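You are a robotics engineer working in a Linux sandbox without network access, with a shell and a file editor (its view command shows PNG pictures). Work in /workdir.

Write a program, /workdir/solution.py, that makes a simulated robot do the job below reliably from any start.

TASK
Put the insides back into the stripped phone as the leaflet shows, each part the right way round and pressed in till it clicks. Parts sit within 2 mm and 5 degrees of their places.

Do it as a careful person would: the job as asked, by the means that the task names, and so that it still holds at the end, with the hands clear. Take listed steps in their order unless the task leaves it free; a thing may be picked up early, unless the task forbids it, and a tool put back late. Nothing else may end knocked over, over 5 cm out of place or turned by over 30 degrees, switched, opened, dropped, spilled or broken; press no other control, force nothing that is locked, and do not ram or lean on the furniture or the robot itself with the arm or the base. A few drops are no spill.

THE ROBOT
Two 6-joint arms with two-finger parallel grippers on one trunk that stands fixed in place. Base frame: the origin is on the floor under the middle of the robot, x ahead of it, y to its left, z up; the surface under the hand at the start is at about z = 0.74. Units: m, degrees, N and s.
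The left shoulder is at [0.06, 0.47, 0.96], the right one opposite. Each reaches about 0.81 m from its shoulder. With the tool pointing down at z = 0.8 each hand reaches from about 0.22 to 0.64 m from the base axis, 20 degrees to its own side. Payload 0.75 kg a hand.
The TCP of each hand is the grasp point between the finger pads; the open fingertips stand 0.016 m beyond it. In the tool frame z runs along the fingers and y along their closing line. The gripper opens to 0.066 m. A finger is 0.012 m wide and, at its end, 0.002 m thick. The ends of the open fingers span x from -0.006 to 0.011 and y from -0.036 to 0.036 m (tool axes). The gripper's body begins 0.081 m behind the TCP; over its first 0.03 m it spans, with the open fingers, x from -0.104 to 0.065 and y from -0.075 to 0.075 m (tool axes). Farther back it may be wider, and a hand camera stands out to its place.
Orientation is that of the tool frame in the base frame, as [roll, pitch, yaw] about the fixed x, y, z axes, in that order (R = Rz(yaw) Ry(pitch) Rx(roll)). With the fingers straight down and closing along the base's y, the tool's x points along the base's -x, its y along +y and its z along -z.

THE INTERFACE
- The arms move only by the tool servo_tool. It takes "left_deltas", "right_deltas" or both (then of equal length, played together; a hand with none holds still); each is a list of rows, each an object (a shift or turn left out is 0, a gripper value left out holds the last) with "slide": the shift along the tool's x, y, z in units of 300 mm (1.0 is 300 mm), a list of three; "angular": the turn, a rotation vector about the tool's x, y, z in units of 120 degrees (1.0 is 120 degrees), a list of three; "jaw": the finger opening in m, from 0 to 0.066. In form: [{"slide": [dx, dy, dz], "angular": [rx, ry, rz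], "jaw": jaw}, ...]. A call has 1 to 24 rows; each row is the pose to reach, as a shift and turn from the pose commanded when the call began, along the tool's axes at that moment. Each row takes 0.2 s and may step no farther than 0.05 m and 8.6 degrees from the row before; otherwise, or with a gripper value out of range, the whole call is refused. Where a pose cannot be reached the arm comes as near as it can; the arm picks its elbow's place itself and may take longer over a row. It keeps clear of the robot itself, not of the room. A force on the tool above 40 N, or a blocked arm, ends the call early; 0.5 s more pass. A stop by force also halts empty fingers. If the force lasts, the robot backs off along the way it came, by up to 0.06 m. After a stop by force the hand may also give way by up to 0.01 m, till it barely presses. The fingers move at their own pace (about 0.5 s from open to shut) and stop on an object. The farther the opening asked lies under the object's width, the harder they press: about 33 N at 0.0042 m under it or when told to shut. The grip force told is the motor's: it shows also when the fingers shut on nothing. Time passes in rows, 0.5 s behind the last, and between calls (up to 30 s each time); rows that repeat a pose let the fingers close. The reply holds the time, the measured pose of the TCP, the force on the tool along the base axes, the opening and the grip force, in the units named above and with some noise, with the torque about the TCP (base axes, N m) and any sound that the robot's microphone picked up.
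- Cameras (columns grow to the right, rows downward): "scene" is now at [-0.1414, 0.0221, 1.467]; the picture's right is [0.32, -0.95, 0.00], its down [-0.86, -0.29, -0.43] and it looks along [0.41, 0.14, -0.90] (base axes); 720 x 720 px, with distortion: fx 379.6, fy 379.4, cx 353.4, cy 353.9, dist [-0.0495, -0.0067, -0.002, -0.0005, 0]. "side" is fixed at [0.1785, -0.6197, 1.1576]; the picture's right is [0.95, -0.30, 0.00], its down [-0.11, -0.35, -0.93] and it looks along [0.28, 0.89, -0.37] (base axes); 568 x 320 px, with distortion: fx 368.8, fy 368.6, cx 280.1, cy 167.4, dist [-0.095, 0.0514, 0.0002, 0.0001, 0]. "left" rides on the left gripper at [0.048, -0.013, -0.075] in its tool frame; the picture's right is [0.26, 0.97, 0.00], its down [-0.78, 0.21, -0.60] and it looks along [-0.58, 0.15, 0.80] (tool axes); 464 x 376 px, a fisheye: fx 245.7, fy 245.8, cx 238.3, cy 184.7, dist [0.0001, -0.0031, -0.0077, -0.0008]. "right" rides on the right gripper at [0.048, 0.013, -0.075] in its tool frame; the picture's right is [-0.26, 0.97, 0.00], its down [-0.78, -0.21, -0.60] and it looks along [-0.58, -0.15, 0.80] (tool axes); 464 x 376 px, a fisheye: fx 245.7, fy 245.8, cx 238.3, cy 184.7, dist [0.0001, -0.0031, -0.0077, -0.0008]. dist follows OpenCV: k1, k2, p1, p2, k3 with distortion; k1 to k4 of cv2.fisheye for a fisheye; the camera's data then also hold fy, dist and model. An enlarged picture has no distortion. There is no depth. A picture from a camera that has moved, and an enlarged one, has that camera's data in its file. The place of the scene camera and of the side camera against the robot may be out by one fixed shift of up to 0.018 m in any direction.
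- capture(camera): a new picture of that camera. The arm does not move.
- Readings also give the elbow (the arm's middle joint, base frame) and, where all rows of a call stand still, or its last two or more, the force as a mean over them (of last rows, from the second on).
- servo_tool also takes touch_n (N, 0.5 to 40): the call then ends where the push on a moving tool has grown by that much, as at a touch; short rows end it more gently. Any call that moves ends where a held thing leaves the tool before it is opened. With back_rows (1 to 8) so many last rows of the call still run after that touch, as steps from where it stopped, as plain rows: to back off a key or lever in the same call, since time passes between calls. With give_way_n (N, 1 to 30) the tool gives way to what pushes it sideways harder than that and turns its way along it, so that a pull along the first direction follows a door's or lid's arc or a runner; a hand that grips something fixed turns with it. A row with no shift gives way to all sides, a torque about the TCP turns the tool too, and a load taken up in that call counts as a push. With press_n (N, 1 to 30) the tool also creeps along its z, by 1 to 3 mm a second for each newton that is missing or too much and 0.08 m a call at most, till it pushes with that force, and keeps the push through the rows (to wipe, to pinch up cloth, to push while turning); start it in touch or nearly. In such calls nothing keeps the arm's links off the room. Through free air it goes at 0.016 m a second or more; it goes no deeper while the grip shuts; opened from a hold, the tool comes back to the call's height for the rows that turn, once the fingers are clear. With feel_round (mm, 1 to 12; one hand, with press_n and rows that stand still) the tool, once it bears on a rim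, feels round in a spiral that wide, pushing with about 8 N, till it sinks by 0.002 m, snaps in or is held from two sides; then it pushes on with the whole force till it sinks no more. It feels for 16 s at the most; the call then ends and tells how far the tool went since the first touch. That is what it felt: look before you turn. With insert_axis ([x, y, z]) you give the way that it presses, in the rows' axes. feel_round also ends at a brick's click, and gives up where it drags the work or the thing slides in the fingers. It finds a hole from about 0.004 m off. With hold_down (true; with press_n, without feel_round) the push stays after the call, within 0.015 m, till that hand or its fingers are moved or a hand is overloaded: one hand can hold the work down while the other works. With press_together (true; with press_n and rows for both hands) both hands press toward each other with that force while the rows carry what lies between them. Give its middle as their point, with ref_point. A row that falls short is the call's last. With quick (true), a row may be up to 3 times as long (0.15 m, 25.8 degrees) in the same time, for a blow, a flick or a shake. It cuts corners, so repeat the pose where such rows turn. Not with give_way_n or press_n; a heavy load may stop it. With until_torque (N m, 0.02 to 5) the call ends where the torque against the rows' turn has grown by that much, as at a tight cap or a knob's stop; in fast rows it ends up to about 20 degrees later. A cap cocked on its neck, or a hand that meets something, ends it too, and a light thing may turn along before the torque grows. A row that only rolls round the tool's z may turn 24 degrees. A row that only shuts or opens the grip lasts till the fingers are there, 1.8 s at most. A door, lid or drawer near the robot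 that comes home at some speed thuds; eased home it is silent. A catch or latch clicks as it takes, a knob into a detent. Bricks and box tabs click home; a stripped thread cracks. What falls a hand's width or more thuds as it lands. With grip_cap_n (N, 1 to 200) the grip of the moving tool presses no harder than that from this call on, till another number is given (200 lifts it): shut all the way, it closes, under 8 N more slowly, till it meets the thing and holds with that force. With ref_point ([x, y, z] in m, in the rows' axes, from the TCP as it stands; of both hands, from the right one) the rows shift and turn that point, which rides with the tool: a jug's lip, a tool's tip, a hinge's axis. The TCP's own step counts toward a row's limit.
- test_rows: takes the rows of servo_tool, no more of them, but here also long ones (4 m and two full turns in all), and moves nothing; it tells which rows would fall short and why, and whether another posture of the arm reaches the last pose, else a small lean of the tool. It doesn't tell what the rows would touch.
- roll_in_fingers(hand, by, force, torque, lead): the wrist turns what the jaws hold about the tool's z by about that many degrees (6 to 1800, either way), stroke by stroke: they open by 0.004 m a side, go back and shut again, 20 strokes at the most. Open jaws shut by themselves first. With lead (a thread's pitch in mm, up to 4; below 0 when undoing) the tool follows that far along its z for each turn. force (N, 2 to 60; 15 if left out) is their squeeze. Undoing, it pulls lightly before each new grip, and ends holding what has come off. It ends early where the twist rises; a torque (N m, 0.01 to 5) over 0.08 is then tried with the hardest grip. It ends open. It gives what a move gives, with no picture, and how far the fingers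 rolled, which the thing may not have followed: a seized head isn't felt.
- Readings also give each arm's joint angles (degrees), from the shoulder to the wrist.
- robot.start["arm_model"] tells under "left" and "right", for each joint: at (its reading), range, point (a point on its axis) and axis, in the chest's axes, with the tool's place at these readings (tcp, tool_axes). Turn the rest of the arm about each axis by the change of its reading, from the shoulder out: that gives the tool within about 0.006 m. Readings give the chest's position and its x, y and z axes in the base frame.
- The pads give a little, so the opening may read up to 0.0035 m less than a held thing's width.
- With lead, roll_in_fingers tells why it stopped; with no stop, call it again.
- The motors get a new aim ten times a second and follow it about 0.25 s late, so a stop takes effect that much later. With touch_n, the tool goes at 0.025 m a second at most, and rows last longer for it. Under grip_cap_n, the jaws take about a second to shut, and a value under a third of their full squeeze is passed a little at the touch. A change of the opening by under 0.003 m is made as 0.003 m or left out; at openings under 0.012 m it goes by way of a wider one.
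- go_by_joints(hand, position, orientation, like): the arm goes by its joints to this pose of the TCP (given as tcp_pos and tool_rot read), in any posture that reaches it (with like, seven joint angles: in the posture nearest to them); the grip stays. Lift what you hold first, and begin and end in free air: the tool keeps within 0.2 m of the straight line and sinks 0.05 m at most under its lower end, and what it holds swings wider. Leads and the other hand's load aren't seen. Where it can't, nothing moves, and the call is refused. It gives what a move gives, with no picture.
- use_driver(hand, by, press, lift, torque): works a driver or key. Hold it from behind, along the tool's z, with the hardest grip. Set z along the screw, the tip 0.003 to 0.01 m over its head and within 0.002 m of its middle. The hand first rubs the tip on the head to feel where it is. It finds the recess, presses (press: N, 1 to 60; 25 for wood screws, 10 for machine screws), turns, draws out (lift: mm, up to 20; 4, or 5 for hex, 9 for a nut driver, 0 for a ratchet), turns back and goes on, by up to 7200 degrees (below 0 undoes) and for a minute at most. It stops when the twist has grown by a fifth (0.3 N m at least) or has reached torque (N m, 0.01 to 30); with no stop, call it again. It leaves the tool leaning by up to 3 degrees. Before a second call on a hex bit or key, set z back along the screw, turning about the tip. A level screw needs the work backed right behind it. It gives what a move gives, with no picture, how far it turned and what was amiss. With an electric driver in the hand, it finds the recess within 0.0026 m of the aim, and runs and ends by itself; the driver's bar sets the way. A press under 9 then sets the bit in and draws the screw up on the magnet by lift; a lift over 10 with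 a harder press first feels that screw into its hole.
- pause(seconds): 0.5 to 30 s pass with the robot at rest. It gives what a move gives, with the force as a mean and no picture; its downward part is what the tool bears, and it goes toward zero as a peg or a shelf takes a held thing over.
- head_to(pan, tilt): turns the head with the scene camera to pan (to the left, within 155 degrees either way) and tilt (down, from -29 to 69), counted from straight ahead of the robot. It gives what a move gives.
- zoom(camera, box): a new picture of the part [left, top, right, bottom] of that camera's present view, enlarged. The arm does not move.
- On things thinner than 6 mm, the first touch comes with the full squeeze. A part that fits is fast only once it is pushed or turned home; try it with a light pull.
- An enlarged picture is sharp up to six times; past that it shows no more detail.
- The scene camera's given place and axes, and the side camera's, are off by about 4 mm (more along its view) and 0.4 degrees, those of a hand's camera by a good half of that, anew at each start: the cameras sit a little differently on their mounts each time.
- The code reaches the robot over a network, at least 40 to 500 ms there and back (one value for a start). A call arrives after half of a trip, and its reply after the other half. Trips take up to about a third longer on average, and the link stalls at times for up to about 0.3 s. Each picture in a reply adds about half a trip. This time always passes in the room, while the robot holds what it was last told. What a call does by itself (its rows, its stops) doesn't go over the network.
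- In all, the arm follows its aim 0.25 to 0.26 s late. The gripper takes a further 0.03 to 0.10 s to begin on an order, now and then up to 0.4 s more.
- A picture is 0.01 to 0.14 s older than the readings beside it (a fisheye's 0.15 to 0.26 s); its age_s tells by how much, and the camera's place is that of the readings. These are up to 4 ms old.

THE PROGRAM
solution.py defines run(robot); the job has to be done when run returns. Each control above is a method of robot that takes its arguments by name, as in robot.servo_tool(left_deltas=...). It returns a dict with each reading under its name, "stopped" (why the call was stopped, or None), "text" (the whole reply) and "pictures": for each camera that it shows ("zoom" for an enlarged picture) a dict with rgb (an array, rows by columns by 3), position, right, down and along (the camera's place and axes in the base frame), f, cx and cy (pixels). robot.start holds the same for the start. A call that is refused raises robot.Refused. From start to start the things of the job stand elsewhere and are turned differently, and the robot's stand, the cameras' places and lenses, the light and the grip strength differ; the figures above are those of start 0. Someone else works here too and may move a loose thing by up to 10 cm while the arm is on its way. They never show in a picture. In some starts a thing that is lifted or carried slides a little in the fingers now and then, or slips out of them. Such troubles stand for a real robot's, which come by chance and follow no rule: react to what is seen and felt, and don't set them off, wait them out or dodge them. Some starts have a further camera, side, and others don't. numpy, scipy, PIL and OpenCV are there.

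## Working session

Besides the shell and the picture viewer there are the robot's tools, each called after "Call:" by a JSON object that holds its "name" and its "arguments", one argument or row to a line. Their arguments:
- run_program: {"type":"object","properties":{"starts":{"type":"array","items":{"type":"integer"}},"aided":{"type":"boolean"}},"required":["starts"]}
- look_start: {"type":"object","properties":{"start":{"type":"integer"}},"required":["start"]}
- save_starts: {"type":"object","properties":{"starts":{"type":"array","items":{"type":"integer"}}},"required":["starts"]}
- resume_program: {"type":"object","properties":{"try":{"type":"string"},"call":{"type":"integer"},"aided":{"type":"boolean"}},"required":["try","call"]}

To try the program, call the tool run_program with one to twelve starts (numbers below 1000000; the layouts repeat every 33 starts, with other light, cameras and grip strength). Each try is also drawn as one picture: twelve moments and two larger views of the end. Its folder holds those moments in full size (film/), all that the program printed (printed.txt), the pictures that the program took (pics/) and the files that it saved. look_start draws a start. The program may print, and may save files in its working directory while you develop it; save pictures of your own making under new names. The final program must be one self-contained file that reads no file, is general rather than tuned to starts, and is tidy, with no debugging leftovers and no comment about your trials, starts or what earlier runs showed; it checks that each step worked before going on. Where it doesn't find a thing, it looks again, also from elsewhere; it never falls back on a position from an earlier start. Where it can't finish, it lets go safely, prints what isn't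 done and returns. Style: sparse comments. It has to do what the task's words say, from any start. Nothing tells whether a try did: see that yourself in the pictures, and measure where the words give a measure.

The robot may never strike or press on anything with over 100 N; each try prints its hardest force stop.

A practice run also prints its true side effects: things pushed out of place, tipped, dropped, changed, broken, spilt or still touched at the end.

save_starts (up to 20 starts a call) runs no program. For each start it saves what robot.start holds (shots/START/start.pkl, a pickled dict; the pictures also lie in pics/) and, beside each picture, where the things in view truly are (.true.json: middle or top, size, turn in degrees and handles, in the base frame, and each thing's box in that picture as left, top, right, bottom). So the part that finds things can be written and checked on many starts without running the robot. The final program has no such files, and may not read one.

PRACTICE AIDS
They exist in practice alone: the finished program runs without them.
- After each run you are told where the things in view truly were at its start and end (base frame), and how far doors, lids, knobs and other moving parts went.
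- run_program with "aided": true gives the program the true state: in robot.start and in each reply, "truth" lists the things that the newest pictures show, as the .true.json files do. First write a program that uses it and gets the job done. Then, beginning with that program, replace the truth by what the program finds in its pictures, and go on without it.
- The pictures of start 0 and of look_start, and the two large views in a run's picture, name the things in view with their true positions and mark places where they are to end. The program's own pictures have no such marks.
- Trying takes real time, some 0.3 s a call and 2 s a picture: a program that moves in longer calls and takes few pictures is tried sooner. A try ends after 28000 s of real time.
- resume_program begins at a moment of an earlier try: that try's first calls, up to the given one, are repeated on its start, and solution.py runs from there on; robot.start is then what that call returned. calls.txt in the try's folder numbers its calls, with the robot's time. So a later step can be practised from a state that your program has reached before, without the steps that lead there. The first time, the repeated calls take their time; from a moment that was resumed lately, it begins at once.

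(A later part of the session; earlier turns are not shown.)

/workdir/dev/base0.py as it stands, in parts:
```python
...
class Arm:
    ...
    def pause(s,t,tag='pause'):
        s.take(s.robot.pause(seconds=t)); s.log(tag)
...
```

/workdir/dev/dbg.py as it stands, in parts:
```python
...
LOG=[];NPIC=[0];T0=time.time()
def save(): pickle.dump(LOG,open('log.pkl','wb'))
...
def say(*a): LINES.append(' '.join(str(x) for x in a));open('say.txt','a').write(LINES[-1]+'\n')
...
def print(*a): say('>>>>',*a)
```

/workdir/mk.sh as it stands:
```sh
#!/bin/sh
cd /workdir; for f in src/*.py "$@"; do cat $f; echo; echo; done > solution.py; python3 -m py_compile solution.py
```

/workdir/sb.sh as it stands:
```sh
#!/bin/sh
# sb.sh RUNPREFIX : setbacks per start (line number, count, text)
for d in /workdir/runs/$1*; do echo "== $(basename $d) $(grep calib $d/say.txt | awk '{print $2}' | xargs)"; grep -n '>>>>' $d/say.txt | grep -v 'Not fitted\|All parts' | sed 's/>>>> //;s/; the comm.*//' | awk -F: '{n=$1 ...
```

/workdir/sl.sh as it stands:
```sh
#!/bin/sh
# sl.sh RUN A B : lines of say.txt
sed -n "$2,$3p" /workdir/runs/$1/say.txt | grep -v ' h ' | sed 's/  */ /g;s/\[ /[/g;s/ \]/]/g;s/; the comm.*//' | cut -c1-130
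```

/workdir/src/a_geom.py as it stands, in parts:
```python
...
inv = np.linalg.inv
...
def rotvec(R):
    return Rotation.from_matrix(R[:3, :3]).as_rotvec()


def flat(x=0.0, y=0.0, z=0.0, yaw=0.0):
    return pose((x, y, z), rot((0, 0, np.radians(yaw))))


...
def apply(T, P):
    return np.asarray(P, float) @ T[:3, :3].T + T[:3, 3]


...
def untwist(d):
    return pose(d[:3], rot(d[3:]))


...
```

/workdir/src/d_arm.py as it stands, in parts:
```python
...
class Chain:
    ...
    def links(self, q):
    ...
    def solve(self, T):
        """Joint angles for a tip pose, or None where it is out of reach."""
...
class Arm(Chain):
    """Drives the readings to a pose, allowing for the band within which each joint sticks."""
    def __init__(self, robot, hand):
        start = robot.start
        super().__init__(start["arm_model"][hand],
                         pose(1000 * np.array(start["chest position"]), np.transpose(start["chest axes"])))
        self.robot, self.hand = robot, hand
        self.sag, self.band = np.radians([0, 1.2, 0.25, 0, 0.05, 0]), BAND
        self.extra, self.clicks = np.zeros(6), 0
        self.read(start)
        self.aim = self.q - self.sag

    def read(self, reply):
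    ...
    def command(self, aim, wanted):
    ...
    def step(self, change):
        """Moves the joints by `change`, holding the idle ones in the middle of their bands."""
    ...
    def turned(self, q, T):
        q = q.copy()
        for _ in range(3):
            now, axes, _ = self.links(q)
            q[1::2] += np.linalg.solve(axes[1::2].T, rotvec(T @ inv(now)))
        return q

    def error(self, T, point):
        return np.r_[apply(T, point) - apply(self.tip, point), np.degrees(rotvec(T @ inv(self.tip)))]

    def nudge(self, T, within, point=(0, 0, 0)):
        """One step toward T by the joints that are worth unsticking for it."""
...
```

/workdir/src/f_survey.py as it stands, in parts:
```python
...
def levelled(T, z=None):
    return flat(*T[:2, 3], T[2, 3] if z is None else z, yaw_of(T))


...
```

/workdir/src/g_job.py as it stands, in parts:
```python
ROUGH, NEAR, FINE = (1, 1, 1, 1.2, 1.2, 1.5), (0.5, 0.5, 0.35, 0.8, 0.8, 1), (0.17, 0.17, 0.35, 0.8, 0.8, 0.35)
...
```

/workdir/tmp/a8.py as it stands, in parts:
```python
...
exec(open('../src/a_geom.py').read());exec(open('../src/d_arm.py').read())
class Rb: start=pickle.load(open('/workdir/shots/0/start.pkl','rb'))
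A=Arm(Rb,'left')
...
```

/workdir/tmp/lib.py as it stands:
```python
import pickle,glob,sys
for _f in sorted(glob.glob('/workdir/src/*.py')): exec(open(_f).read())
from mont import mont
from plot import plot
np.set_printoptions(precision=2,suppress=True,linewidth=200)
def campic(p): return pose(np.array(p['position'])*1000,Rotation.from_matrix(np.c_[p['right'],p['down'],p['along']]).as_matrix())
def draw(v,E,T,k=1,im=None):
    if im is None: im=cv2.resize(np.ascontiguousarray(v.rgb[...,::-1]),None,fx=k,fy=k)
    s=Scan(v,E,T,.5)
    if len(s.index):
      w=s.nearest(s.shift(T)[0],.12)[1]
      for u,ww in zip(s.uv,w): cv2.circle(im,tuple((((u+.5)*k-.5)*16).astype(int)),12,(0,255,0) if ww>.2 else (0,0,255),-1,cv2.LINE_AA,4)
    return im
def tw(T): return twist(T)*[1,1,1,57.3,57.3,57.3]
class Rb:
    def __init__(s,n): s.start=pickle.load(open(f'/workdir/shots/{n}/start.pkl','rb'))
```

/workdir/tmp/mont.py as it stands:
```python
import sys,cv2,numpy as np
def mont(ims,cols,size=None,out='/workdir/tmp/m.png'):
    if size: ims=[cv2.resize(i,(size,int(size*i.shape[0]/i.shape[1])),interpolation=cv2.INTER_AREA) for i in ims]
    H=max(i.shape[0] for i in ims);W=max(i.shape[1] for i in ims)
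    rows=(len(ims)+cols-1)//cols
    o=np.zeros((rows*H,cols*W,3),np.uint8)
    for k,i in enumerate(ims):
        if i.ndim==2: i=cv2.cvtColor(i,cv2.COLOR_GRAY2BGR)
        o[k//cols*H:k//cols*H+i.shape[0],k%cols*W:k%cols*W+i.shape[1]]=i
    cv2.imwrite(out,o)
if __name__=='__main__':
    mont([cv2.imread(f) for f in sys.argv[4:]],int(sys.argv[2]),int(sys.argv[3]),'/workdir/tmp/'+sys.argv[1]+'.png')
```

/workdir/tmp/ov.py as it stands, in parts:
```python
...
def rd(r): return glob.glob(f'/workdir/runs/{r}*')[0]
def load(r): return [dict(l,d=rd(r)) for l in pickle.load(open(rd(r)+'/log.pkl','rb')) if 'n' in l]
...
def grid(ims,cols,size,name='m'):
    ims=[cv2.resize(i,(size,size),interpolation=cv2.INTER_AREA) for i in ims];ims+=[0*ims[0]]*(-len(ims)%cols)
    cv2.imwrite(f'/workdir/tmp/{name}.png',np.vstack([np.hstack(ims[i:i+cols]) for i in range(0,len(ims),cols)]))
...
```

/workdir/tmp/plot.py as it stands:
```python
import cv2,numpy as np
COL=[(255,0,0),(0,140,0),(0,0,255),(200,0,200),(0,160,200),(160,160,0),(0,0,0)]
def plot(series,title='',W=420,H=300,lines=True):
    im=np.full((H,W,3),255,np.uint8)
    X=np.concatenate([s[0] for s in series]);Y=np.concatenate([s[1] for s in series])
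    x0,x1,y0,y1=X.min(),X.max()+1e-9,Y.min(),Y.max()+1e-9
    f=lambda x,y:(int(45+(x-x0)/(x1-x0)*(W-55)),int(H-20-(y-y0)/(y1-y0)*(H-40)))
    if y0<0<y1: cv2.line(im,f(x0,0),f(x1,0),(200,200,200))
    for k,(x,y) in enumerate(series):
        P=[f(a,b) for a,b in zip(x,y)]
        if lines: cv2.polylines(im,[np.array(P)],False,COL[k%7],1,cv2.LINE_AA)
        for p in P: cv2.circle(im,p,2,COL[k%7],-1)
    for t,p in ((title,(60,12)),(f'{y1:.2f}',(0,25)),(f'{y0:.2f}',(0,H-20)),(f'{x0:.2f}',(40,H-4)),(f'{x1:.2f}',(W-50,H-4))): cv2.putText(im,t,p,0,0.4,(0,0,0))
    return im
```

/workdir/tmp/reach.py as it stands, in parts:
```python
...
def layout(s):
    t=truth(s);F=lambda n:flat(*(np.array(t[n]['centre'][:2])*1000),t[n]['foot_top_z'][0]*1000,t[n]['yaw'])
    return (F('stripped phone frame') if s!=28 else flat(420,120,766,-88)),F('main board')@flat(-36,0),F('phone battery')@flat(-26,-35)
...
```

```bash
cd /workdir && ./sl.sh 028_start63 385 395; ./sl.sh 028_start50 205 226 | tail -12;  ./sl.sh 028_start50 288 301; ./sl.sh 028_start63 172 184;./sl.sh 028_start63 226 236; ./sl.sh 028_start45 342 350
```

```text
 == click True
## PICK battery r yaw-90 lean35 off20 h0.3 gap5 cost3.1 to [80. -100. -19.] t 1390.0 real 1149
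 v284 r short r35 s0.94 [2.13 -1.61 -1.44 0.14 -0.42 -0.65]
 v285 r batter r12 s0.73 [0.16 -0.19 0.01 0.08 0.05 0.05]
 v286 r batter r4 s0.72 [0.02 0.59 -0.14 0.04 -0.01 -0.04]
 settle 18 [-0. 0.09 0.09 -0.35 0.13 -0.31]
 v287 r batter r2 s0.15 [-0.74 -0.3 0.96 -0.01 0.04 0.5]
 v288 r batter r8 s0.36 [-4.53 1.34 -7.1 4.4 -3.94 9.91]
 v289 r batter r35 s0.43 [-4.45 1.47 -7.34 2.06 -1.33 9.65]
>>>> battery: it has moved
## PICK battery r yaw-90 lean35 off20 h1.1 gap5 cost3.1 to [80. -100. -19.] t 1534.2 real 1182
 v153 l frame r2 s0.83 [-0.18 0.1 0.55 -0.26 0.31 0.26]
 v155 l zoom c r2 s0.67 [-0.01 -0.01 0. 0.01 -0.14 0.02]
 v156 l frame r2 s0.84 [0.14 0.05 0.05 -0.12 -0.04 -0.09]
 v158 l zoom c r2 s0.68 [0.01 -0. 0. 0. -0.06 -0.02]
 v159 l frame r2 s0.84 [0.26 0.14 0. 0.01 0.05 -0.12]
 == released [-0.14 -0.11 1. 0. 0. 0.03]
 PRESS
 v161 l phone r35 s0.75 [-0.07 -0.12 -0.58 0.06 -0.38 -0.11]
 v162 l frame r2 s0.81 [-0.18 0. 0.43 -0.16 0.31 0.13]
 v164 l zoom c r4 s0.72 [0.17 -0.11 0. -0.02 -0.06 -4.47]
>>>> zoom camera: it lies beside its seat
## PICK zoom camera l yaw0 lean10 off0 h3.7 gap10 cost0.6 to [-34.5 24.5 5.9] t 565.5 real 500
 == click True
## PICK loudspeaker l yaw90 lean10 off0 h1.1 gap10 cost0.0 to [53. -15. 5.9] t 650.2 real 638
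 v214 l short r35 s0.91 [0.65 0.77 -0.47 -0.51 0.69 -0.66]
 v215 l loudsp r12 s0.84 [-0.08 0.41 -0.3 0.13 0.2 -0.05]
 v216 l loudsp r4 s0.86 [0.01 0.25 0.57 0.17 0.27 0.03]
 settle 29 [-0.68 1.91 -1.97 0.91 0.36 -0.44]
 v217 l loudsp r2 s0.87 [-0.01 0.09 -0.22 0.08 0.22 0.04]
>>>> loudspeaker: the grip missed
## PICK loudspeaker l yaw90 lean10 off0 h1.1 gap10 cost0.0 to [53. -15. 5.9] t 792.2 real 663
 v218 l short r35 s0.91 [0.01 0.22 0.35 0.21 0.03 0.05]
 v219 l loudsp r12 s0.20 [8.31 -0.22 -6.11 0. 0.02 -10.57]
 v220 l loudsp r8 s0.07 [0.34 -1.14 2.63 -6.36 1.19 0.73]
 v221 l loudsp r35 s0.10 [0.8 -0.85 4.44 8.81 -4.16 0.06]
>>>> loudspeaker: it isn't where it was
 v121 l main c r2 s0.68 [0.01 -0.01 0. -0.02 -0.1 -0.04]
 v122 l frame r2 s0.93 [0.21 -0.65 -0.24 0.05 0.01 0.14]
 settle 29 [0.36 -0.31 0.76 0.39 0.24 -0.3]
 v124 l main c r2 s0.67 [0.01 0.01 0. -0.01 -0.08 0.]
 v125 l frame r2 s0.95 [-0.3 0.18 -0.05 -0.05 0.04 -0.01]
 v127 l main c r2 s0.68 [0. -0.01 0. -0.02 -0.03 -0.02]
 v128 l frame r2 s0.94 [-0.01 0.01 -0.03 -0.06 0. 0.01]
 == released [0.1 -0. 1. 0. 0. -0.18]
 PRESS
 v130 l phone r35 s0.82 [0.04 0.15 -0.49 -0.12 -0.17 -0.03]
 v131 l frame r2 s0.90 [-0.07 -0.2 0.84 0.1 0.21 0.02]
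 v133 l main c r4 s0.76 [-0.47 -0.1 0. -0.04 0.12 5.11]
>>>> main camera: it lies beside its seat
 v166 l frame r2 s0.92 [0.11 0.05 -0.11 -0.04 -0.08 0.04]
 v168 l wide c r2 s0.67 [-0. -0. 0.01 -0.03 0.06 0.01]
 v169 l frame r2 s0.92 [-0.2 -0.17 -0.12 -0.08 0.07 -0.04]
 v171 l wide c r2 s0.68 [0. 0. 0.01 -0.02 0.03 0.01]
 v172 l frame r2 s0.92 [-0.01 -0.09 -0.05 0.02 0.01 -0.]
 == released [0.05 0.05 1. 0. 0. 0.02]
 PRESS
 v174 l phone r35 s0.83 [0.12 0.56 -0.5 0.08 -0.23 -0.2]
 v175 l frame r2 s0.87 [0.06 -0.5 0.89 -0.04 0.21 0.21]
 v177 l wide c r4 s0.74 [-0.04 -0.36 0.01 -0.06 0.22 10.05]
>>>> wide camera: it lies beside its seat
 == click True
## PICK speaker cover l yaw180 lean10 off0 h-0.7 gap10 cost0.0 to [60. 0. 8.8] t 1004.9 real 849
 v249 l short r35 s0.94 [-0.13 3.1 2.12 -0.77 0.37 -1.01]
 v250 l speake r12 s0.81 [-0.08 -0.42 0.93 0.11 0.14 -0.11]
 v251 l speake r4 s0.81 [-0.05 0.2 -0.23 0.13 0.17 0.14]
 v252 l speake r2 s0.80 [0.12 0.25 -0.02 0.07 0.07 0.07]
 grip 37.5 0.0
>>>> speaker cover: the grip missed
## PICK speaker cover l yaw180 lean10 off0 h-0.7 gap10 cost0.0 to [60. 0. 8.8] t 1032.9 real 863
```

```bash
cd /workdir/tmp && cat > raw.py <<'EOF'
from ov import *
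ims=[]
for a in sys.argv[1:]:
    r,ns=a.split(':')
    for n in ns.split(','):
        im=(255*(cv2.imread(f'{rd(r)}/v{int(n):03d}.png')/255)**.7).astype(np.uint8);cv2.putText(im,f'{r} {n}',(4,14),0,.5,(0,255,255));ims.append(im)
grid(ims,min(4,len(ims)),340)
EOF
python3 raw.py 028_start63:286,287,171,177 028_start50:216,217,219 028_start45:252 028_start65:64,70,78 028_start40:189; cd ..; ./sl.sh 028_start45 350 380 | grep -v ' v'; grep 'PICK wide\|PICK main c\|PICK zoom' runs/028_start63/say.txt runs/028_start50/say.txt | cut -c1-100
```

```text
## PICK speaker cover l yaw180 lean10 off0 h-0.7 gap10 cost0.0 to [60. 0. 8.8] t 1032.9 real 863
 settle 24 [-0.53 0.52 -0.67 -0.04 0.34 -0.12]
>>>> speaker cover: the grip missed
## PICK speaker cover l yaw180 lean10 off0 h-0.7 gap10 cost0.0 to [60. 0. 8.8] t 1072.4 real 882
 settle 29 [-0.35 0.89 -1.01 0.63 0.53 -0.15]
>>>> speaker cover: the grip missed
## PICK speaker cover l yaw180 lean10 off0 h-0.7 gap10 cost0.0 to [60. 0. 8.8] t 1119.6 real 907
 settle 16 [0.34 0.08 0.13 0.22 0.35 -0.2]
 grip 55.2 13.9
 held [-0.21 0.27 0.05 -0.39 0.23 -0.09] call 1305
 == released [-0.08 0.05 1. 0. 0. -0.09]
 PRESS
runs/028_start63/say.txt:## PICK main camera l yaw180 lean10 off0 h2.8 gap10 cost0.0 to [-65.   24.5
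runs/028_start63/say.txt:## PICK main camera l yaw-90 lean10 off0 h3.7 gap10 cost0.3 to [-65.   24.5
runs/028_start63/say.txt:## PICK main camera l yaw-90 lean10 off2 h5.8 gap10 cost24.7 to [-65.   24.
runs/028_start63/say.txt:## PICK wide camera l yaw180 lean10 off0 h2.8 gap10 cost0.0 to [-49.   24.5
runs/028_start63/say.txt:## PICK wide camera l yaw180 lean10 off0 h3.7 gap10 cost0.6 to [-49.   24.5
runs/028_start63/say.txt:## PICK zoom camera l yaw180 lean10 off0 h2.8 gap10 cost0.0 to [-34.5  24.5
runs/028_start50/say.txt:## PICK main camera l yaw0 lean10 off0 h2.8 gap10 cost0.0 to [-65.   24.5  
runs/028_start50/say.txt:## PICK wide camera l yaw0 lean10 off0 h2.8 gap10 cost0.0 to [-49.   24.5  
runs/028_start50/say.txt:## PICK zoom camera l yaw0 lean10 off0 h2.8 gap10 cost0.0 to [-34.5  24.5  
runs/028_start50/say.txt:## PICK zoom camera l yaw0 lean10 off0 h3.7 gap10 cost0.6 to [-34.5  24.5  
```

View /workdir/tmp/m.png

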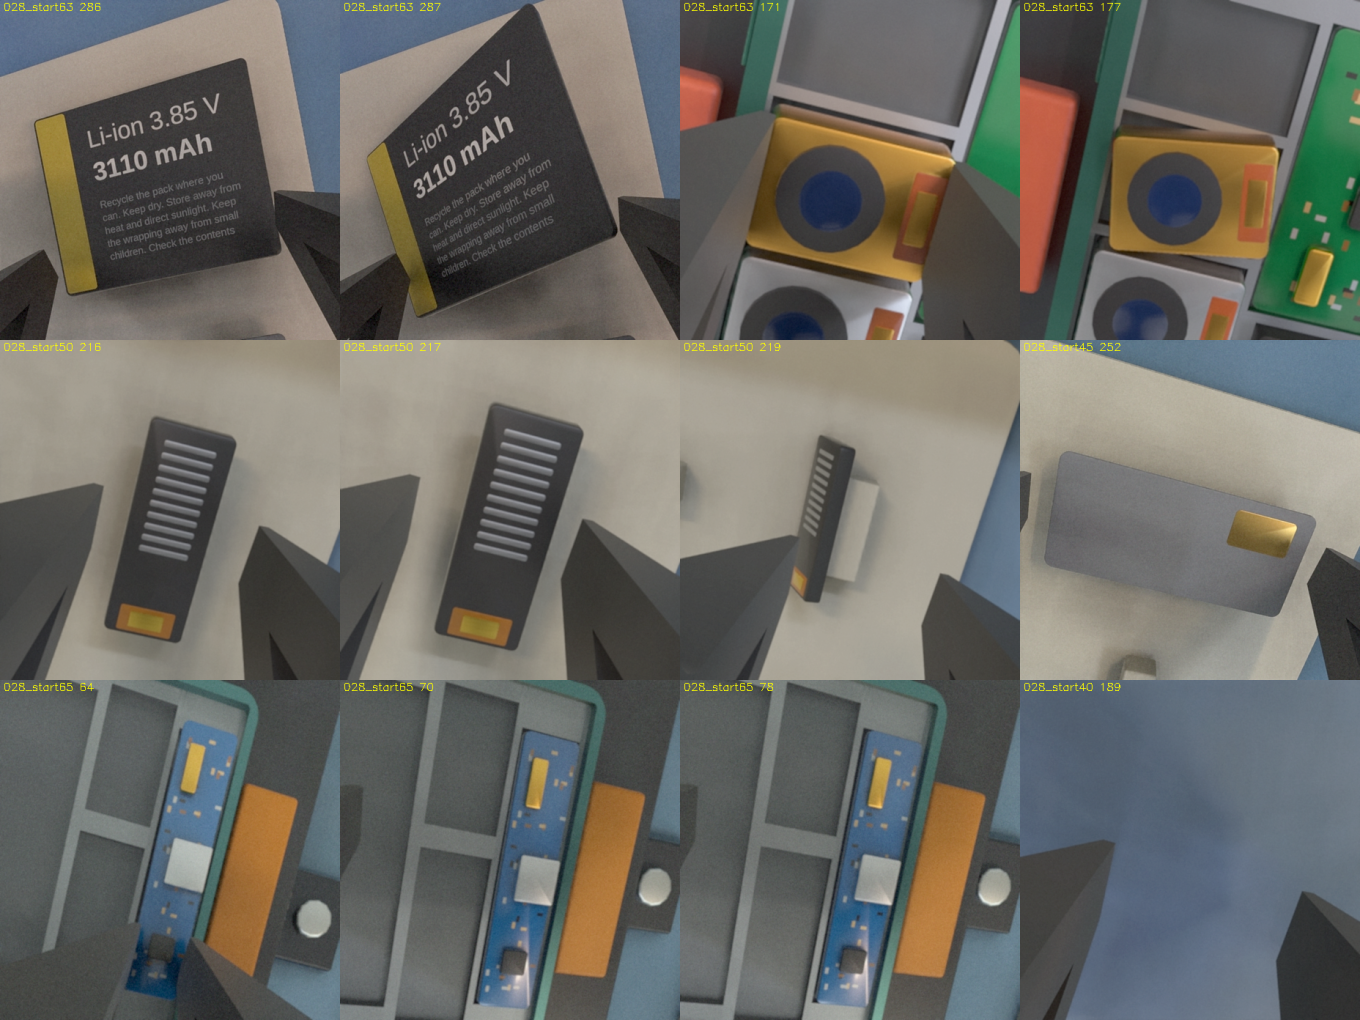

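```bash
cd /workdir/tmp
cat > kal.py <<'EOF'
from ov import *
from scipy.optimize import least_squares
ARM={h:Arm(Rb(0),h) for h in('left','right')}
def obs(r,hand):
    O=[];A=ARM[hand];seen=set()
    for l in load(r):
        if l['eye']==hand and l['name'] in('frame','phone','long','short') and l['score']>{'phone':.74,'frame':.7}.get(l['name'],.92) and l['first'] not in seen:
            seen.add(l['first']);q=A.solve(l['tip'])
            if q is None: continue
            if O and O[-1]['name']==l['name'] and np.abs(O[-1]['q']-q).max()<.03: continue
            O.append(dict(q=q,name=l['name'],X=inv(l['T'])@inv(l['mount']),W=l['W'],n=l['n'],tip=l['tip']))
    return O
def feats(A,q):
    T,ax,pt=A.links(q)
    com=[(pt[1]+pt[2])/2,(pt[2]+pt[4])/2,apply(T,(0,0,130))];m=[1.,1.1,1.]
    tq=[sum(-m[k]*np.cross(ax[j],com[k]-pt[j])[2] for k in range(k0,3))/1000 for j,k0 in((1,0),(2,1),(3,2),(4,2))]
    return np.array(tq)
def test(r,hand,mode):
    A=ARM[hand];O=obs(r,hand)
    if len(O)<14: return
    P0=levelled(next(o['tip']@inv(o['X']) for o in O if o['name'] in('frame','phone')))
    def res(x):
        R=[]
        for o in O:
            q=o['q']+np.radians(x[:6]);
            if 'g' in mode: q[1:5]+=np.radians(x[24:28]*feats(A,o['q']))
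            if 's' in mode: q+=np.radians(x[28:34]*(o['q']-O[0]['q']))
            T=inv(P0@untwist(x[6:12]*S))@A.links(q)[0]@untwist(x[12:18]*S)
            W=o['W']@({'long':flat(x[18],x[19],0,x[20]),'short':flat(x[21],x[22],0,x[23])}.get(o['name'],np.eye(4)))
            U=W@o['X'];R.append(np.r_[(U-T)[:3,3],np.degrees(rotvec(U@inv(T)))])
        return np.array(R)
    S=np.r_[1,1,1,np.radians([1,1,1])]
    sd=np.r_[[2]*6,15,15,15,.3,.3,.5,2,2,2,.5,.5,.5,3,3,.5,3,3,.5,2,2,3,3,[1]*6]
    s=least_squares(lambda x:np.r_[(res(x)/[.5,.5,.5,.2,.2,.2]).ravel(),x/sd],np.zeros(34),loss='soft_l1',max_nfev=12)
    print(r,hand,mode,len(O),res(s.x).std(0),'| q',s.x[:6],'g',s.x[24:28] if 'g' in mode else '',s.x[28:] if 's' in mode else '')
if __name__=='__main__':
  for r in('028_start34','028_start65','028_start45','028_start40'):
    for mode in('','g','gs'): test(r,'left',mode)
  test('028_start34','right','')
EOF
time python3 kal.py | sed 's/  */ /g;s/\[ /[/g;s/ \]/]/g'
```

```text
028_start34 left 36 [0.24 0.57 0.28 0.38 0.1 0.21] | q [0.4 -0.12 0.26 -1.45 -0.56 -0.45] g 
028_start34 left g 36 [0.24 0.57 0.28 0.38 0.1 0.21] | q [0.4 -0.14 0.24 -1.44 -0.56 -0.44] g [0.01 0.05 -0. -0.01] 
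028_start34 left gs 36 [0.21 0.57 0.27 0.37 0.1 0.2] | q [-0.17 0.03 0.2 -1.48 -0.5 -0.82] g [0.07 -0.62 -0.08 -0.84] [-0.09 0.07 0.04 0.37 0.07 0.04]
028_start65 left 69 [0.33 0.48 0.48 0.23 0.15 0.17] | q [0.18 -0.21 -0.06 2.32 2.03 -0.55] g 
028_start65 left g 69 [0.33 0.48 0.47 0.23 0.15 0.17] | q [-0.54 -0.38 -0.11 2.29 2.01 -0.54] g [0.03 0.47 1.45 0.31] 
028_start65 left gs 69 [0.31 0.47 0.45 0.22 0.15 0.15] | q [0.23 -0.21 -0.46 2.27 2.09 -0.63] g [-0.06 0.79 -0.47 0.9] [-0.18 0.08 0.08 -0.36 0.03 0.05]
028_start45 left 66 [0.24 0.41 0.36 0.34 0.14 0.11] | q [-0.24 -0.02 0.06 -3.56 -0.76 0.15] g 
028_start45 left g 66 [0.26 0.41 0.36 0.34 0.14 0.11] | q [1.38 -0.3 0.23 -3.57 -0.68 0.18] g [0.15 -0.41 0. -0.78] 
028_start45 left gs 66 [0.3 0.42 0.29 0.33 0.13 0.1] | q [1.45 -0.99 -0.08 -3.54 -0.35 0.22] g [1.29 -0.15 -0.04 -0.34] [-0.31 -0.41 0.47 0.1 0.62 0.02]
028_start40 left 58 [0.21 0.36 0.55 0.28 0.1 0.2] | q [-0.78 0.06 -0.65 -2.7 1.88 -1.81] g 
028_start40 left g 58 [0.21 0.36 0.54 0.28 0.1 0.2] | q [-0.8 -0.21 -0.45 -2.71 1.96 -1.82] g [0.17 -0.47 -0.01 -0.09] 
028_start40 left gs 58 [0.28 0.38 0.56 0.27 0.13 0.19] | q [0.73 0.42 -1.11 -2.76 1.77 -1.19] g [-0.04 -0.41 0. 0.12] [-0.33 0.11 0.35 0.48 0.48 0.01]
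028_start34 right 20 [0.33 0.36 0.2 0.22 0.09 0.09] | q [0.03 -0.01 -0.18 0.97 0.85 0.14] g 
real	1m44.735s
user	1m45.743s
sys	0m0.266s
```

```bash
cd /workdir
grep -n ' 22[0-6]\.[0-9] s' runs/028_start58/calls.txt; awk '$2>760 && $2<795' runs/028_start50/calls.txt | awk '{printf "%s:%s ", $1, substr($4,1,2)}'; cat dev/x_common.py | head -20
```

```text
269:269 220.1 s pause
270:270 220.9 s go_by_joints
271:271 221.7 s go_by_joints
272:272 222.5 s go_by_joints
273:273 223.3 s go_by_joints
274:274 224.2 s go_by_joints
275:275 225.0 s go_by_joints
276:276 225.8 s go_by_joints
277:277 226.7 s go_by_joints
930:go 931:go 932:go 933:go 934:pa 935:zo 936:go 937:go 938:go 939:go 940:go 941:go 942:go 943:go 944:go 945:go 946:go 947:go 948:go 949:go 950:go 951:go 952:go 953:go 954:go 955:go 956:go 957:go 958:go 959:go 960:go 961:go 962:go 963:go 964:pa 965:zo 966:se 967:se 968:go 969:go 970:go 971:se IMS=[]
def draw(v,E,T,im=None):
    if im is None: im=np.ascontiguousarray(v.rgb[...,::-1])
    s=Scan(v,E,T,.5)
    if len(s.index):
      w=s.nearest(s.shift(T)[0],.12)[1]
      for u,ww in zip(s.uv,w): cv2.circle(im,tuple((u*16).astype(int)),10,(0,255,0) if ww>.2 else (0,0,255),-1,cv2.LINE_AA,4)
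    return im
def show(im,tag):
    cv2.putText(im,tag,(4,14),0,.5,(0,255,255));cv2.imwrite(f'd{len(IMS):03d}.png',im);IMS.append(tag)
def tw(T): return twist(T)*[1,1,1,57.3,57.3,57.3]
def truth(r,n):
    t={t['name']:t for t in r['truth']}[n]
    return flat(*np.array(t['centre'][:2])*1000,t['foot_top_z'][0]*1000,t['yaw'])
def far(H,T): H.step(H.solve(T)-H.q)
def settle(H,T,tol,point=(0,0,0),n=25):
    for i in range(n):
        if np.all(np.abs(H.error(T,point))<tol): break
        H.nudge(T,np.array(tol),point)
    if i==n-1: print('   settle',i,H.error(T,point))
```

```bash
cd /workdir && python3 - <<'EOF'
import pickle
d=pickle.load(open('shots/0/start.pkl','rb'))
open('dev/am.py','w').write('AM='+repr({k:d[k] for k in('arm_model','chest position','chest axes')})+'\n')
print(d['arm_model']['left']['range'])
EOF
cat > dev/e9.py <<'EOF'
def run(robot):
    robot.start.update(AM)
    A=Arm(robot,'left');T=flat(z=-8)@A.tip
    for i in range(16):
        A.nudge(T,np.array(NEAR));say(i,'e',A.error(T,(0,0,0))[:3],'q',np.degrees(A.q),'q-aim',np.degrees(A.q-A.aim),'F',A.force)
    say(A.reply['text'][:200])
    A.step(A.solve(flat(z=60)@T)-A.q)
    for a in (100,-100,150,-150,-20,160):
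        try: A.step(np.r_[0,0,0,0,0,np.radians(a)-A.q[5]]);say(a,'ok')
        except Setback as e: say(a,e)
EOF
./mk.sh dev/dbg.py dev/am.py dev/e9.py
```

```text
[[-175.0, 175.0], [-104.0, 70.0], [0.0, 0.0], [2.0, 178.0], [-175.0, 175.0], [-105.0, 126.0], [-175.0, 175.0]]
```

Call:
{"name": "resume_program", "arguments": {
  "try": "028_start50",
  "call": 935
}}

```text
start 50: the program ran to its end; ended at 797 s after 23 calls; force stops 0; side effects: none; picture: runs/029_start50/film.png
truly, at the start (base frame, m): main board middle [0.36, 0.266, 0.761], turned -98.0 degrees; charging board middle [0.35, -0.058, 0.761], turned -93.0 degrees; earpiece middle [0.372, 0.351, 0.762], turned -98.0 degrees; front camera middle [0.367, 0.316, 0.762], turned -98.0 degrees; main camera middle [0.28, 0.268, 0.763], turned -98.0 degrees; wide camera middle [0.292, 0.358, 0.763], turned -98.0 degrees; zoom camera middle [0.286, 0.313, 0.763], turned -8.0 degrees; loudspeaker middle [0.27, -0.057, 0.761], turned -93.0 degrees; vibration motor middle [0.268, -0.102, 0.761], turned -3.0 degrees; phone battery middle [0.346, -0.132, 0.762], turned -93.0 degrees; board shield middle [0.439, 0.255, 0.76], turned -98.0 degrees; speaker cover middle [0.265, -0.146, 0.76], turned -93.0 degrees; charging coil middle [0.449, 0.324, 0.76], turned -98.0 degrees; stripped phone frame middle [0.362, 0.093, 0.77], turned -95.0 degrees; short parts rest middle [0.313, -0.104, 0.753], turned -93.0 degrees; long parts rest middle [0.365, 0.302, 0.753], turned -98.0 degrees
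truly, at the end (base frame, m): main board middle [0.355, 0.138, 0.771], turned -95.0 degrees; charging board middle [0.355, 0.026, 0.771], turned -95.0 degrees; earpiece middle [0.368, 0.161, 0.772], turned -93.0 degrees; front camera middle [0.345, 0.163, 0.772], turned -95.0 degrees; main camera middle [0.391, 0.155, 0.773], turned -95.0 degrees; wide camera middle [0.39, 0.139, 0.773], turned -95.0 degrees; zoom camera middle [0.388, 0.125, 0.773], turned -92.0 degrees; loudspeaker middle [0.27, -0.057, 0.761], turned -93.0 degrees; vibration motor middle [0.376, 0.038, 0.771], turned -95.0 degrees; phone battery middle [0.346, -0.132, 0.761], turned -93.0 degrees; board shield middle [0.439, 0.255, 0.76], turned -98.0 degrees; speaker cover middle [0.265, -0.146, 0.76], turned -93.0 degrees; charging coil middle [0.449, 0.324, 0.76], turned -98.0 degrees; short parts rest middle [0.313, -0.104, 0.753], turned -93.0 degrees; stripped phone frame middle [0.361, 0.093, 0.77], turned -95.0 degrees; docked phone middle [0.429, -0.49, 0.781], turned -95.0 degrees
```

```bash
cd /workdir && sed 's/  */ /g;s/\[ /[/g;s/ \]/]/g' runs/029_start50/say.txt | cut -c1-170
```

```text
0 e [0.13 -0.08 0.54] q [64.11 62.89 40.95 9.19 82.58 63.19] q-aim [0.03 1.21 0.24 -0.01 -0.05 -0.14] F [0.8 -3.8 -0.1]
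1 e [0.12 -0.07 0.55] q [64.11 62.92 40.9 9.19 82.62 63.19] q-aim [0. 1.07 0.58 -0.01 -0.23 -0.2] F [-0.7 2.1 0.3]
2 e [0.12 -0.07 0.55] q [64.11 62.92 40.9 9.19 82.62 63.19] q-aim [0. 1.04 0.71 -0.01 -0.32 -0.21] F [-1.2 2.5 -0.2]
3 e [0.12 -0.07 0.55] q [64.11 62.92 40.9 9.19 82.62 63.19] q-aim [0. 1.02 0.78 -0.01 -0.37 -0.22] F [-1.4 3.4 -0.3]
4 e [0.12 -0.07 0.55] q [64.11 62.92 40.9 9.19 82.62 63.19] q-aim [0. 0.99 0.86 -0.01 -0.42 -0.23] F [-1.7 2. -1.]
5 e [0.03 0.11 -0.56] q [64.11 62.93 40.66 9.17 82.87 63.16] q-aim [0. 0.98 0.69 -0.02 -0.23 -0.27] F [-3. 6.9 0.1]
6 e [0.03 0.11 -0.56] q [64.11 62.93 40.66 9.17 82.87 63.16] q-aim [0. 1.3 0.03 -0. 0.19 0.02] F [-1. 0.9 -0.2]
7 e [0.03 0.11 -0.56] q [64.11 62.93 40.66 9.17 82.87 63.16] q-aim [0. 1.32 -0.05 -0. 0.24 0.03] F [-1.5 1.3 0.1]
8 e [0.03 0.11 -0.56] q [64.11 62.93 40.66 9.17 82.87 63.16] q-aim [0. 1.35 -0.12 -0. 0.29 0.04] F [-1. 0.9 -0.2]
9 e [0.03 0.11 -0.56] q [64.11 62.93 40.66 9.17 82.87 63.16] q-aim [0. 1.37 -0.2 -0.01 0.34 0.05] F [-0.4 0.7 0.]
10 e [0.03 0.11 -0.56] q [64.11 62.93 40.66 9.17 82.87 63.16] q-aim [0. 1.39 -0.27 -0.01 0.39 0.05] F [0.2 0.6 1.4]
11 e [0.03 0.11 -0.56] q [64.11 62.93 40.66 9.17 82.87 63.16] q-aim [0. 1.42 -0.35 -0.01 0.44 0.06] F [0.1 0.9 0.5]
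12 e [0.03 0.11 -0.56] q [64.11 62.93 40.66 9.17 82.87 63.16] q-aim [0. 1.44 -0.42 -0.01 0.49 0.07] F [0. 0.8 0.8]
13 e [0.03 0.11 -0.56] q [64.11 62.93 40.66 9.17 82.87 63.16] q-aim [0. 1.42 -0.45 -0.01 0.54 0.08] F [0.2 -0.3 0.4]
14 e [0.22 -0.56 0.65] q [64.09 62.87 41.02 9.18 82.63 63.18] q-aim [-0.01 1.31 -0.09 -0. 0.36 0.11] F [3.3 -4.5 0.6]
15 e [0.12 -0.25 0.34] q [64.09 62.9 40.91 9.2 82.68 63.19] q-aim [-0. 0.86 0.6 0.03 0.07 0.07] F [-3.3 6.5 0.]
t: 777.0
left_tcp_pos: [0.2778, -0.0507, 0.7764]
left_tool_rot: [178.2, -10.9, -179.0]
left_ft_force: [-3.3, 6.5, 0.0]
left_moment: [-0.1, -0.06, 0.01]
left_gripper_width: 0.023
left_gripper_force: 0.
100 ok
-100 ok
150 ok
-150 ok
-20 ok
160 ok
```

```bash
cd /workdir && for d in runs/028*; do echo "$(basename $d) $(grep -c 'settle' $d/say.txt) $(grep -c 'settle 29' $d/say.txt)"; done | xargs; grep -h 'settle 29' runs/028*/say.txt | sed 's/  */ /g;s/\[ /[/g;s/ \]/]/g;s/ settle 29 //' | awk '{print $1,$2,$3"]"}' | xargs; grep -h 'released' runs/028*/say.txt | tr -d '[]' | awk '$5>0{x=$3<0?-$3:$3;y=$4<0?-$4:$4;m=x>y?x:y; h[int(m*10)]++}END{for(i=0;i<30;i++)if(h[i])printf "%.1f:%d ",i/10,h[i]}'
```

```text
028_start34 29 11 028_start40 20 4 028_start44 14 7 028_start45 13 3 028_start50 5 2 028_start55 17 6 028_start58 4 0 028_start62 11 1 028_start63 20 10 028_start65 36 13
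[-0.04 0.19 -0.97] [0.23 1.02 -0.05] [0.66 -0.28 1.17] [-0.21 0.31 0.1] [0.29 0.77 1.] [-0.03 0.19 -0.18] [0.22 0.13 0.49] [-0.18 -0.47 0.04] [0.53 -0.29 1.72] [0.25 -0.01 1.13] [-0.01 0.81 -0.38] [0.71 -0.61 0.85] [0.52 -0.36 0.6] [-0.55 0.5 -1.11] [-0.87 -1.01 -0.9] [-0.8 -0.14 -2.65] [-0.63 -0.31 0.42] [1.44 -0.74 1.66] [-0.65 0.94 1.] [0.28 -0.3 0.37] [-0.14 -0.56 -0.09] [0.46 -0.33 1.05] [-0.19 0.21 -0.33] [-0.35 -0.33 -0.11] [-0.35 0.89 -1.01] [-0.68 1.91 -1.97] [-0.43 0.53 -0.86] [0.52 -0.21 0.72] [-0.21 0.22 -0.4] [0.18 -0.13 -0.27] [-0.22 0.02 -0.5] [-0.47 0.07 -0.03] [-0.42 -0.34 -0.18] [-0.6 0.2 -0.7] [-0.07 -0.09 -0.69] [-0.22 -0.01 -1.19] [0.36 0.33 0.65] [0.36 -0.31 0.76] [-0.57 -0.02 0.25] [-1.19 0.56 -2.07] [0.4 -0.18 0.64] [-0.25 0.08 -0.4] [-0.53 0.18 0.12] [-1.67 0.2 -0.04] [0.21 -0.08 -0.26] [-0.24 0.98 -1.47] [-0.4 0.62 -0.95] [-0.11 0.19 -0.41] [0.51 -0.15 0.48] [0.55 -1.08 1.15] [-0.12 -0.03 0.35] [0.08 -0.66 0.89] [-0.13 0.14 0.02] [-0.71 0.31 -1.02] [0.98 0.82 1.27] [0.55 -0.18 0.94] [-0.43 0.68 -0.26]
0.0:23 0.1:50 0.2:21 0.3:1 0.4:1 0.6:1 0.9:1 1.2:1 
```

```bash
cd /workdir && cat > dev/e10.py <<'EOF'
def run(robot):
    rng=np.random.default_rng(1)
    def rec(A,tag,q0): LOG.append(dict(hand=A.hand,tag=tag,aim=A.aim.copy(),q0=q0,q=A.q.copy(),F=np.r_[A.force,A.reply[A.hand+'_moment']],t=A.reply['t']))
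    arms=[Arm(robot,h) for h in('left','right')]
    for A in arms: A.step(A.solve(flat(320,A.shoulder[1],980))-A.q)
    for A in arms:
        for R in (480,565,590):
            T=flat(60+R*.98,A.shoulder[1]*(1-R*.2/470),850,0 if R!=565 else 90)
            for _ in range(2): A.step(A.solve(T)-A.q)
            def cmd(aim,tag):
                q0=A.q.copy();A.command(aim,np.zeros(6));rec(A,(R,tag),q0)
            for blk in range(14):
                cmd(A.q-A.sag+np.radians([0,0,0,.5,.5,.5])*rng.uniform(-1,1,6),'rot');keep=A.links(A.aim)[0]
                for k in range(7):
                    d=np.radians([.4,1.5 if blk%2 else .6,.9,0,0,0])*rng.uniform(-1,1,6)
                    d[1]-=.7*d[2]
                    cmd(A.turned(A.q-A.sag+d,keep),'tr')
                    if k%3==0: q0=A.q.copy();A.read(robot.pause(seconds=.5));rec(A,(R,'pause'),q0)
            if R==590:
                for size in (0,.001,.02,.1):
                    cmd(A.q-A.sag,'rot');a=A.aim.copy();U=A.links(a)[0]
                    for k in range(12): cmd(A.turned(a+[size/590*(k%2),0,0,0,0,0],U),f'j{size}')
                    for k in range(8):
                        q0=A.q.copy();A.read(robot.servo_tool(**{A.hand+'_deltas':[dict(slide=[0,0,(-1)**k*size*(i+1)/300]) for i in range(4)]}));rec(A,(R,f's{size}'),q0)
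        A.step(A.solve(flat(320,A.shoulder[1],980))-A.q)
        save()
EOF
./mk.sh dev/dbg.py dev/e10.py
```

```text
(no output)
```

Call:
{"name": "run_program", "arguments": {
  "starts": [50,63],
  "aided": true
}}

```text
start 50: the program crashed; ended at 282 s after 314 calls; force stops 0; side effects: none; picture: runs/030_start50/film.png
truly, at the start (base frame, m): main board middle [0.36, 0.266, 0.761], turned -98.0 degrees; charging board middle [0.35, -0.058, 0.761], turned -93.0 degrees; earpiece middle [0.372, 0.351, 0.762], turned -98.0 degrees; front camera middle [0.367, 0.316, 0.762], turned -98.0 degrees; main camera middle [0.28, 0.268, 0.763], turned -98.0 degrees; wide camera middle [0.292, 0.358, 0.763], turned -98.0 degrees; zoom camera middle [0.286, 0.313, 0.763], turned -8.0 degrees; loudspeaker middle [0.27, -0.057, 0.761], turned -93.0 degrees; vibration motor middle [0.268, -0.102, 0.761], turned -3.0 degrees; phone battery middle [0.346, -0.132, 0.762], turned -93.0 degrees; board shield middle [0.439, 0.255, 0.76], turned -98.0 degrees; speaker cover middle [0.265, -0.146, 0.76], turned -93.0 degrees; charging coil middle [0.449, 0.324, 0.76], turned -98.0 degrees; stripped phone frame middle [0.362, 0.093, 0.77], turned -95.0 degrees; short parts rest middle [0.313, -0.104, 0.753], turned -93.0 degrees; long parts rest middle [0.365, 0.302, 0.753], turned -98.0 degrees
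truly, at the end (base frame, m): main board middle [0.36, 0.266, 0.761], turned -98.0 degrees; charging board middle [0.35, -0.058, 0.761], turned -93.0 degrees; earpiece middle [0.372, 0.351, 0.762], turned -98.0 degrees; front camera middle [0.367, 0.316, 0.762], turned -98.0 degrees; main camera middle [0.28, 0.268, 0.763], turned -98.0 degrees; wide camera middle [0.292, 0.358, 0.763], turned -98.0 degrees; zoom camera middle [0.286, 0.313, 0.763], turned -8.0 degrees; loudspeaker middle [0.27, -0.057, 0.761], turned -93.0 degrees; vibration motor middle [0.268, -0.102, 0.761], turned -3.0 degrees; phone battery middle [0.346, -0.132, 0.762], turned -93.0 degrees; board shield middle [0.439, 0.255, 0.76], turned -98.0 degrees; speaker cover middle [0.265, -0.146, 0.76], turned -93.0 degrees; charging coil middle [0.449, 0.324, 0.76], turned -98.0 degrees; docked phone middle [0.429, -0.49, 0.781], turned -95.0 degrees; yellow slim plug middle [0.297, -0.434, 0.75], turned -95.0 degrees; docked phone middle [0.436, -0.4, 0.781], turned -95.0 degrees
Traceback (most recent call last):
  File "solution.py", line 1254, in run
    for _ in range(2): A.step(A.solve(T)-A.q)
                              ~~~~~~~~~~^~~~
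TypeError: unsupported operand type(s) for -: 'NoneType' and 'float'

start 63: the program crashed; ended at 316 s after 314 calls; force stops 0; side effects: none; picture: runs/030_start63/film.png
truly, at the start (base frame, m): main board middle [0.543, 0.317, 0.748], turned -88.0 degrees; charging board middle [0.582, -0.034, 0.748], turned -84.0 degrees; earpiece middle [0.539, 0.403, 0.748], turned -88.0 degrees; main camera middle [0.463, 0.305, 0.749], turned -88.0 degrees; wide camera middle [0.46, 0.395, 0.749], turned -88.0 degrees; zoom camera middle [0.461, 0.35, 0.749], turned 2.0 degrees; loudspeaker middle [0.503, -0.046, 0.748], turned -84.0 degrees; vibration motor middle [0.508, -0.091, 0.748], turned 6.0 degrees; phone battery middle [0.591, -0.108, 0.748], turned -84.0 degrees; board shield middle [0.623, 0.321, 0.747], turned -88.0 degrees; speaker cover middle [0.513, -0.135, 0.747], turned -84.0 degrees; charging coil middle [0.62, 0.391, 0.747], turned -88.0 degrees; short parts rest middle [0.553, -0.086, 0.739], turned -84.0 degrees; stripped phone frame middle [0.562, 0.133, 0.757], turned -88.0 degrees; long parts rest middle [0.541, 0.353, 0.739], turned -88.0 degrees; green lead middle [0.447, -0.301, 0.735]
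truly, at the end (base frame, m): main board middle [0.543, 0.317, 0.748], turned -88.0 degrees; charging board middle [0.582, -0.034, 0.748], turned -84.0 degrees; earpiece middle [0.539, 0.403, 0.748], turned -88.0 degrees; main camera middle [0.463, 0.305, 0.749], turned -88.0 degrees; wide camera middle [0.46, 0.395, 0.749], turned -88.0 degrees; zoom camera middle [0.461, 0.35, 0.749], turned 2.0 degrees; loudspeaker middle [0.503, -0.046, 0.748], turned -84.0 degrees; vibration motor middle [0.508, -0.091, 0.748], turned 6.0 degrees; phone battery middle [0.591, -0.108, 0.748], turned -84.0 degrees; board shield middle [0.623, 0.321, 0.747], turned -88.0 degrees; speaker cover middle [0.513, -0.135, 0.747], turned -84.0 degrees; charging coil middle [0.62, 0.391, 0.747], turned -88.0 degrees; long parts rest middle [0.541, 0.353, 0.739], turned -88.0 degrees; leaflet middle [0.824, 0.245, 0.863], turned -83.0 degrees; stripped phone frame middle [0.562, 0.133, 0.757], turned -88.0 degrees; yellow lead middle [0.452, -0.446, 0.735]
Traceback (most recent call last):
  File "solution.py", line 1254, in run
    for _ in range(2): A.step(A.solve(T)-A.q)
                              ~~~~~~~~~~^~~~
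TypeError: unsupported operand type(s) for -: 'NoneType' and 'float'
```

```bash
cd /workdir && sed -i 's/(480,565,590)/(480,555,578)/;s/R!=565/R!=555/;s/R==590/R==578/' dev/e10.py && ./mk.sh dev/dbg.py dev/e10.py && cd tmp && python3 -c "
from lib import *
for h in('left','right'):
  A=Arm(Rb(0),h)
  for R in (480,555,578): print(np.degrees(A.solve(flat(60+R*.98,A.shoulder[1]*(1-R*.2/470),850,0 if R!=555 else 90))))
print(A.point,A.axis,np.degrees(A.at))
"
```

```text
[11.44 31.74 81.49  0.01 66.82 11.39]
[ 11.12  46.84  53.98   0.05  79.17 101.07]
[11.46 56.19 36.1   0.01 87.75 11.41]
[11.43 31.72 81.51  0.01 66.81 11.38]
[ 11.94  47.3   53.11  -0.04  79.6  -78.1 ]
[11.45 56.16 36.16  0.01 87.73 11.4 ]
[[  60.  -469.9  912.1]
 [  60.  -469.9  960.2]
 [ 170.2 -218.  1094.1]
 [ 248.2  -39.8 1140.8]
 [ 287.1   49.3 1164.2]
 [ 286.4   47.8 1059.4]] [[ 0.    0.    1.  ]
 [-0.92  0.4   0.  ]
 [-0.92  0.4   0.  ]
 [ 0.39  0.89  0.23]
 [-0.92  0.4   0.  ]
 [-0.01 -0.01 -1.  ]] [ 66.37  52.81  23.69   0.06 104.44  66.23]
```

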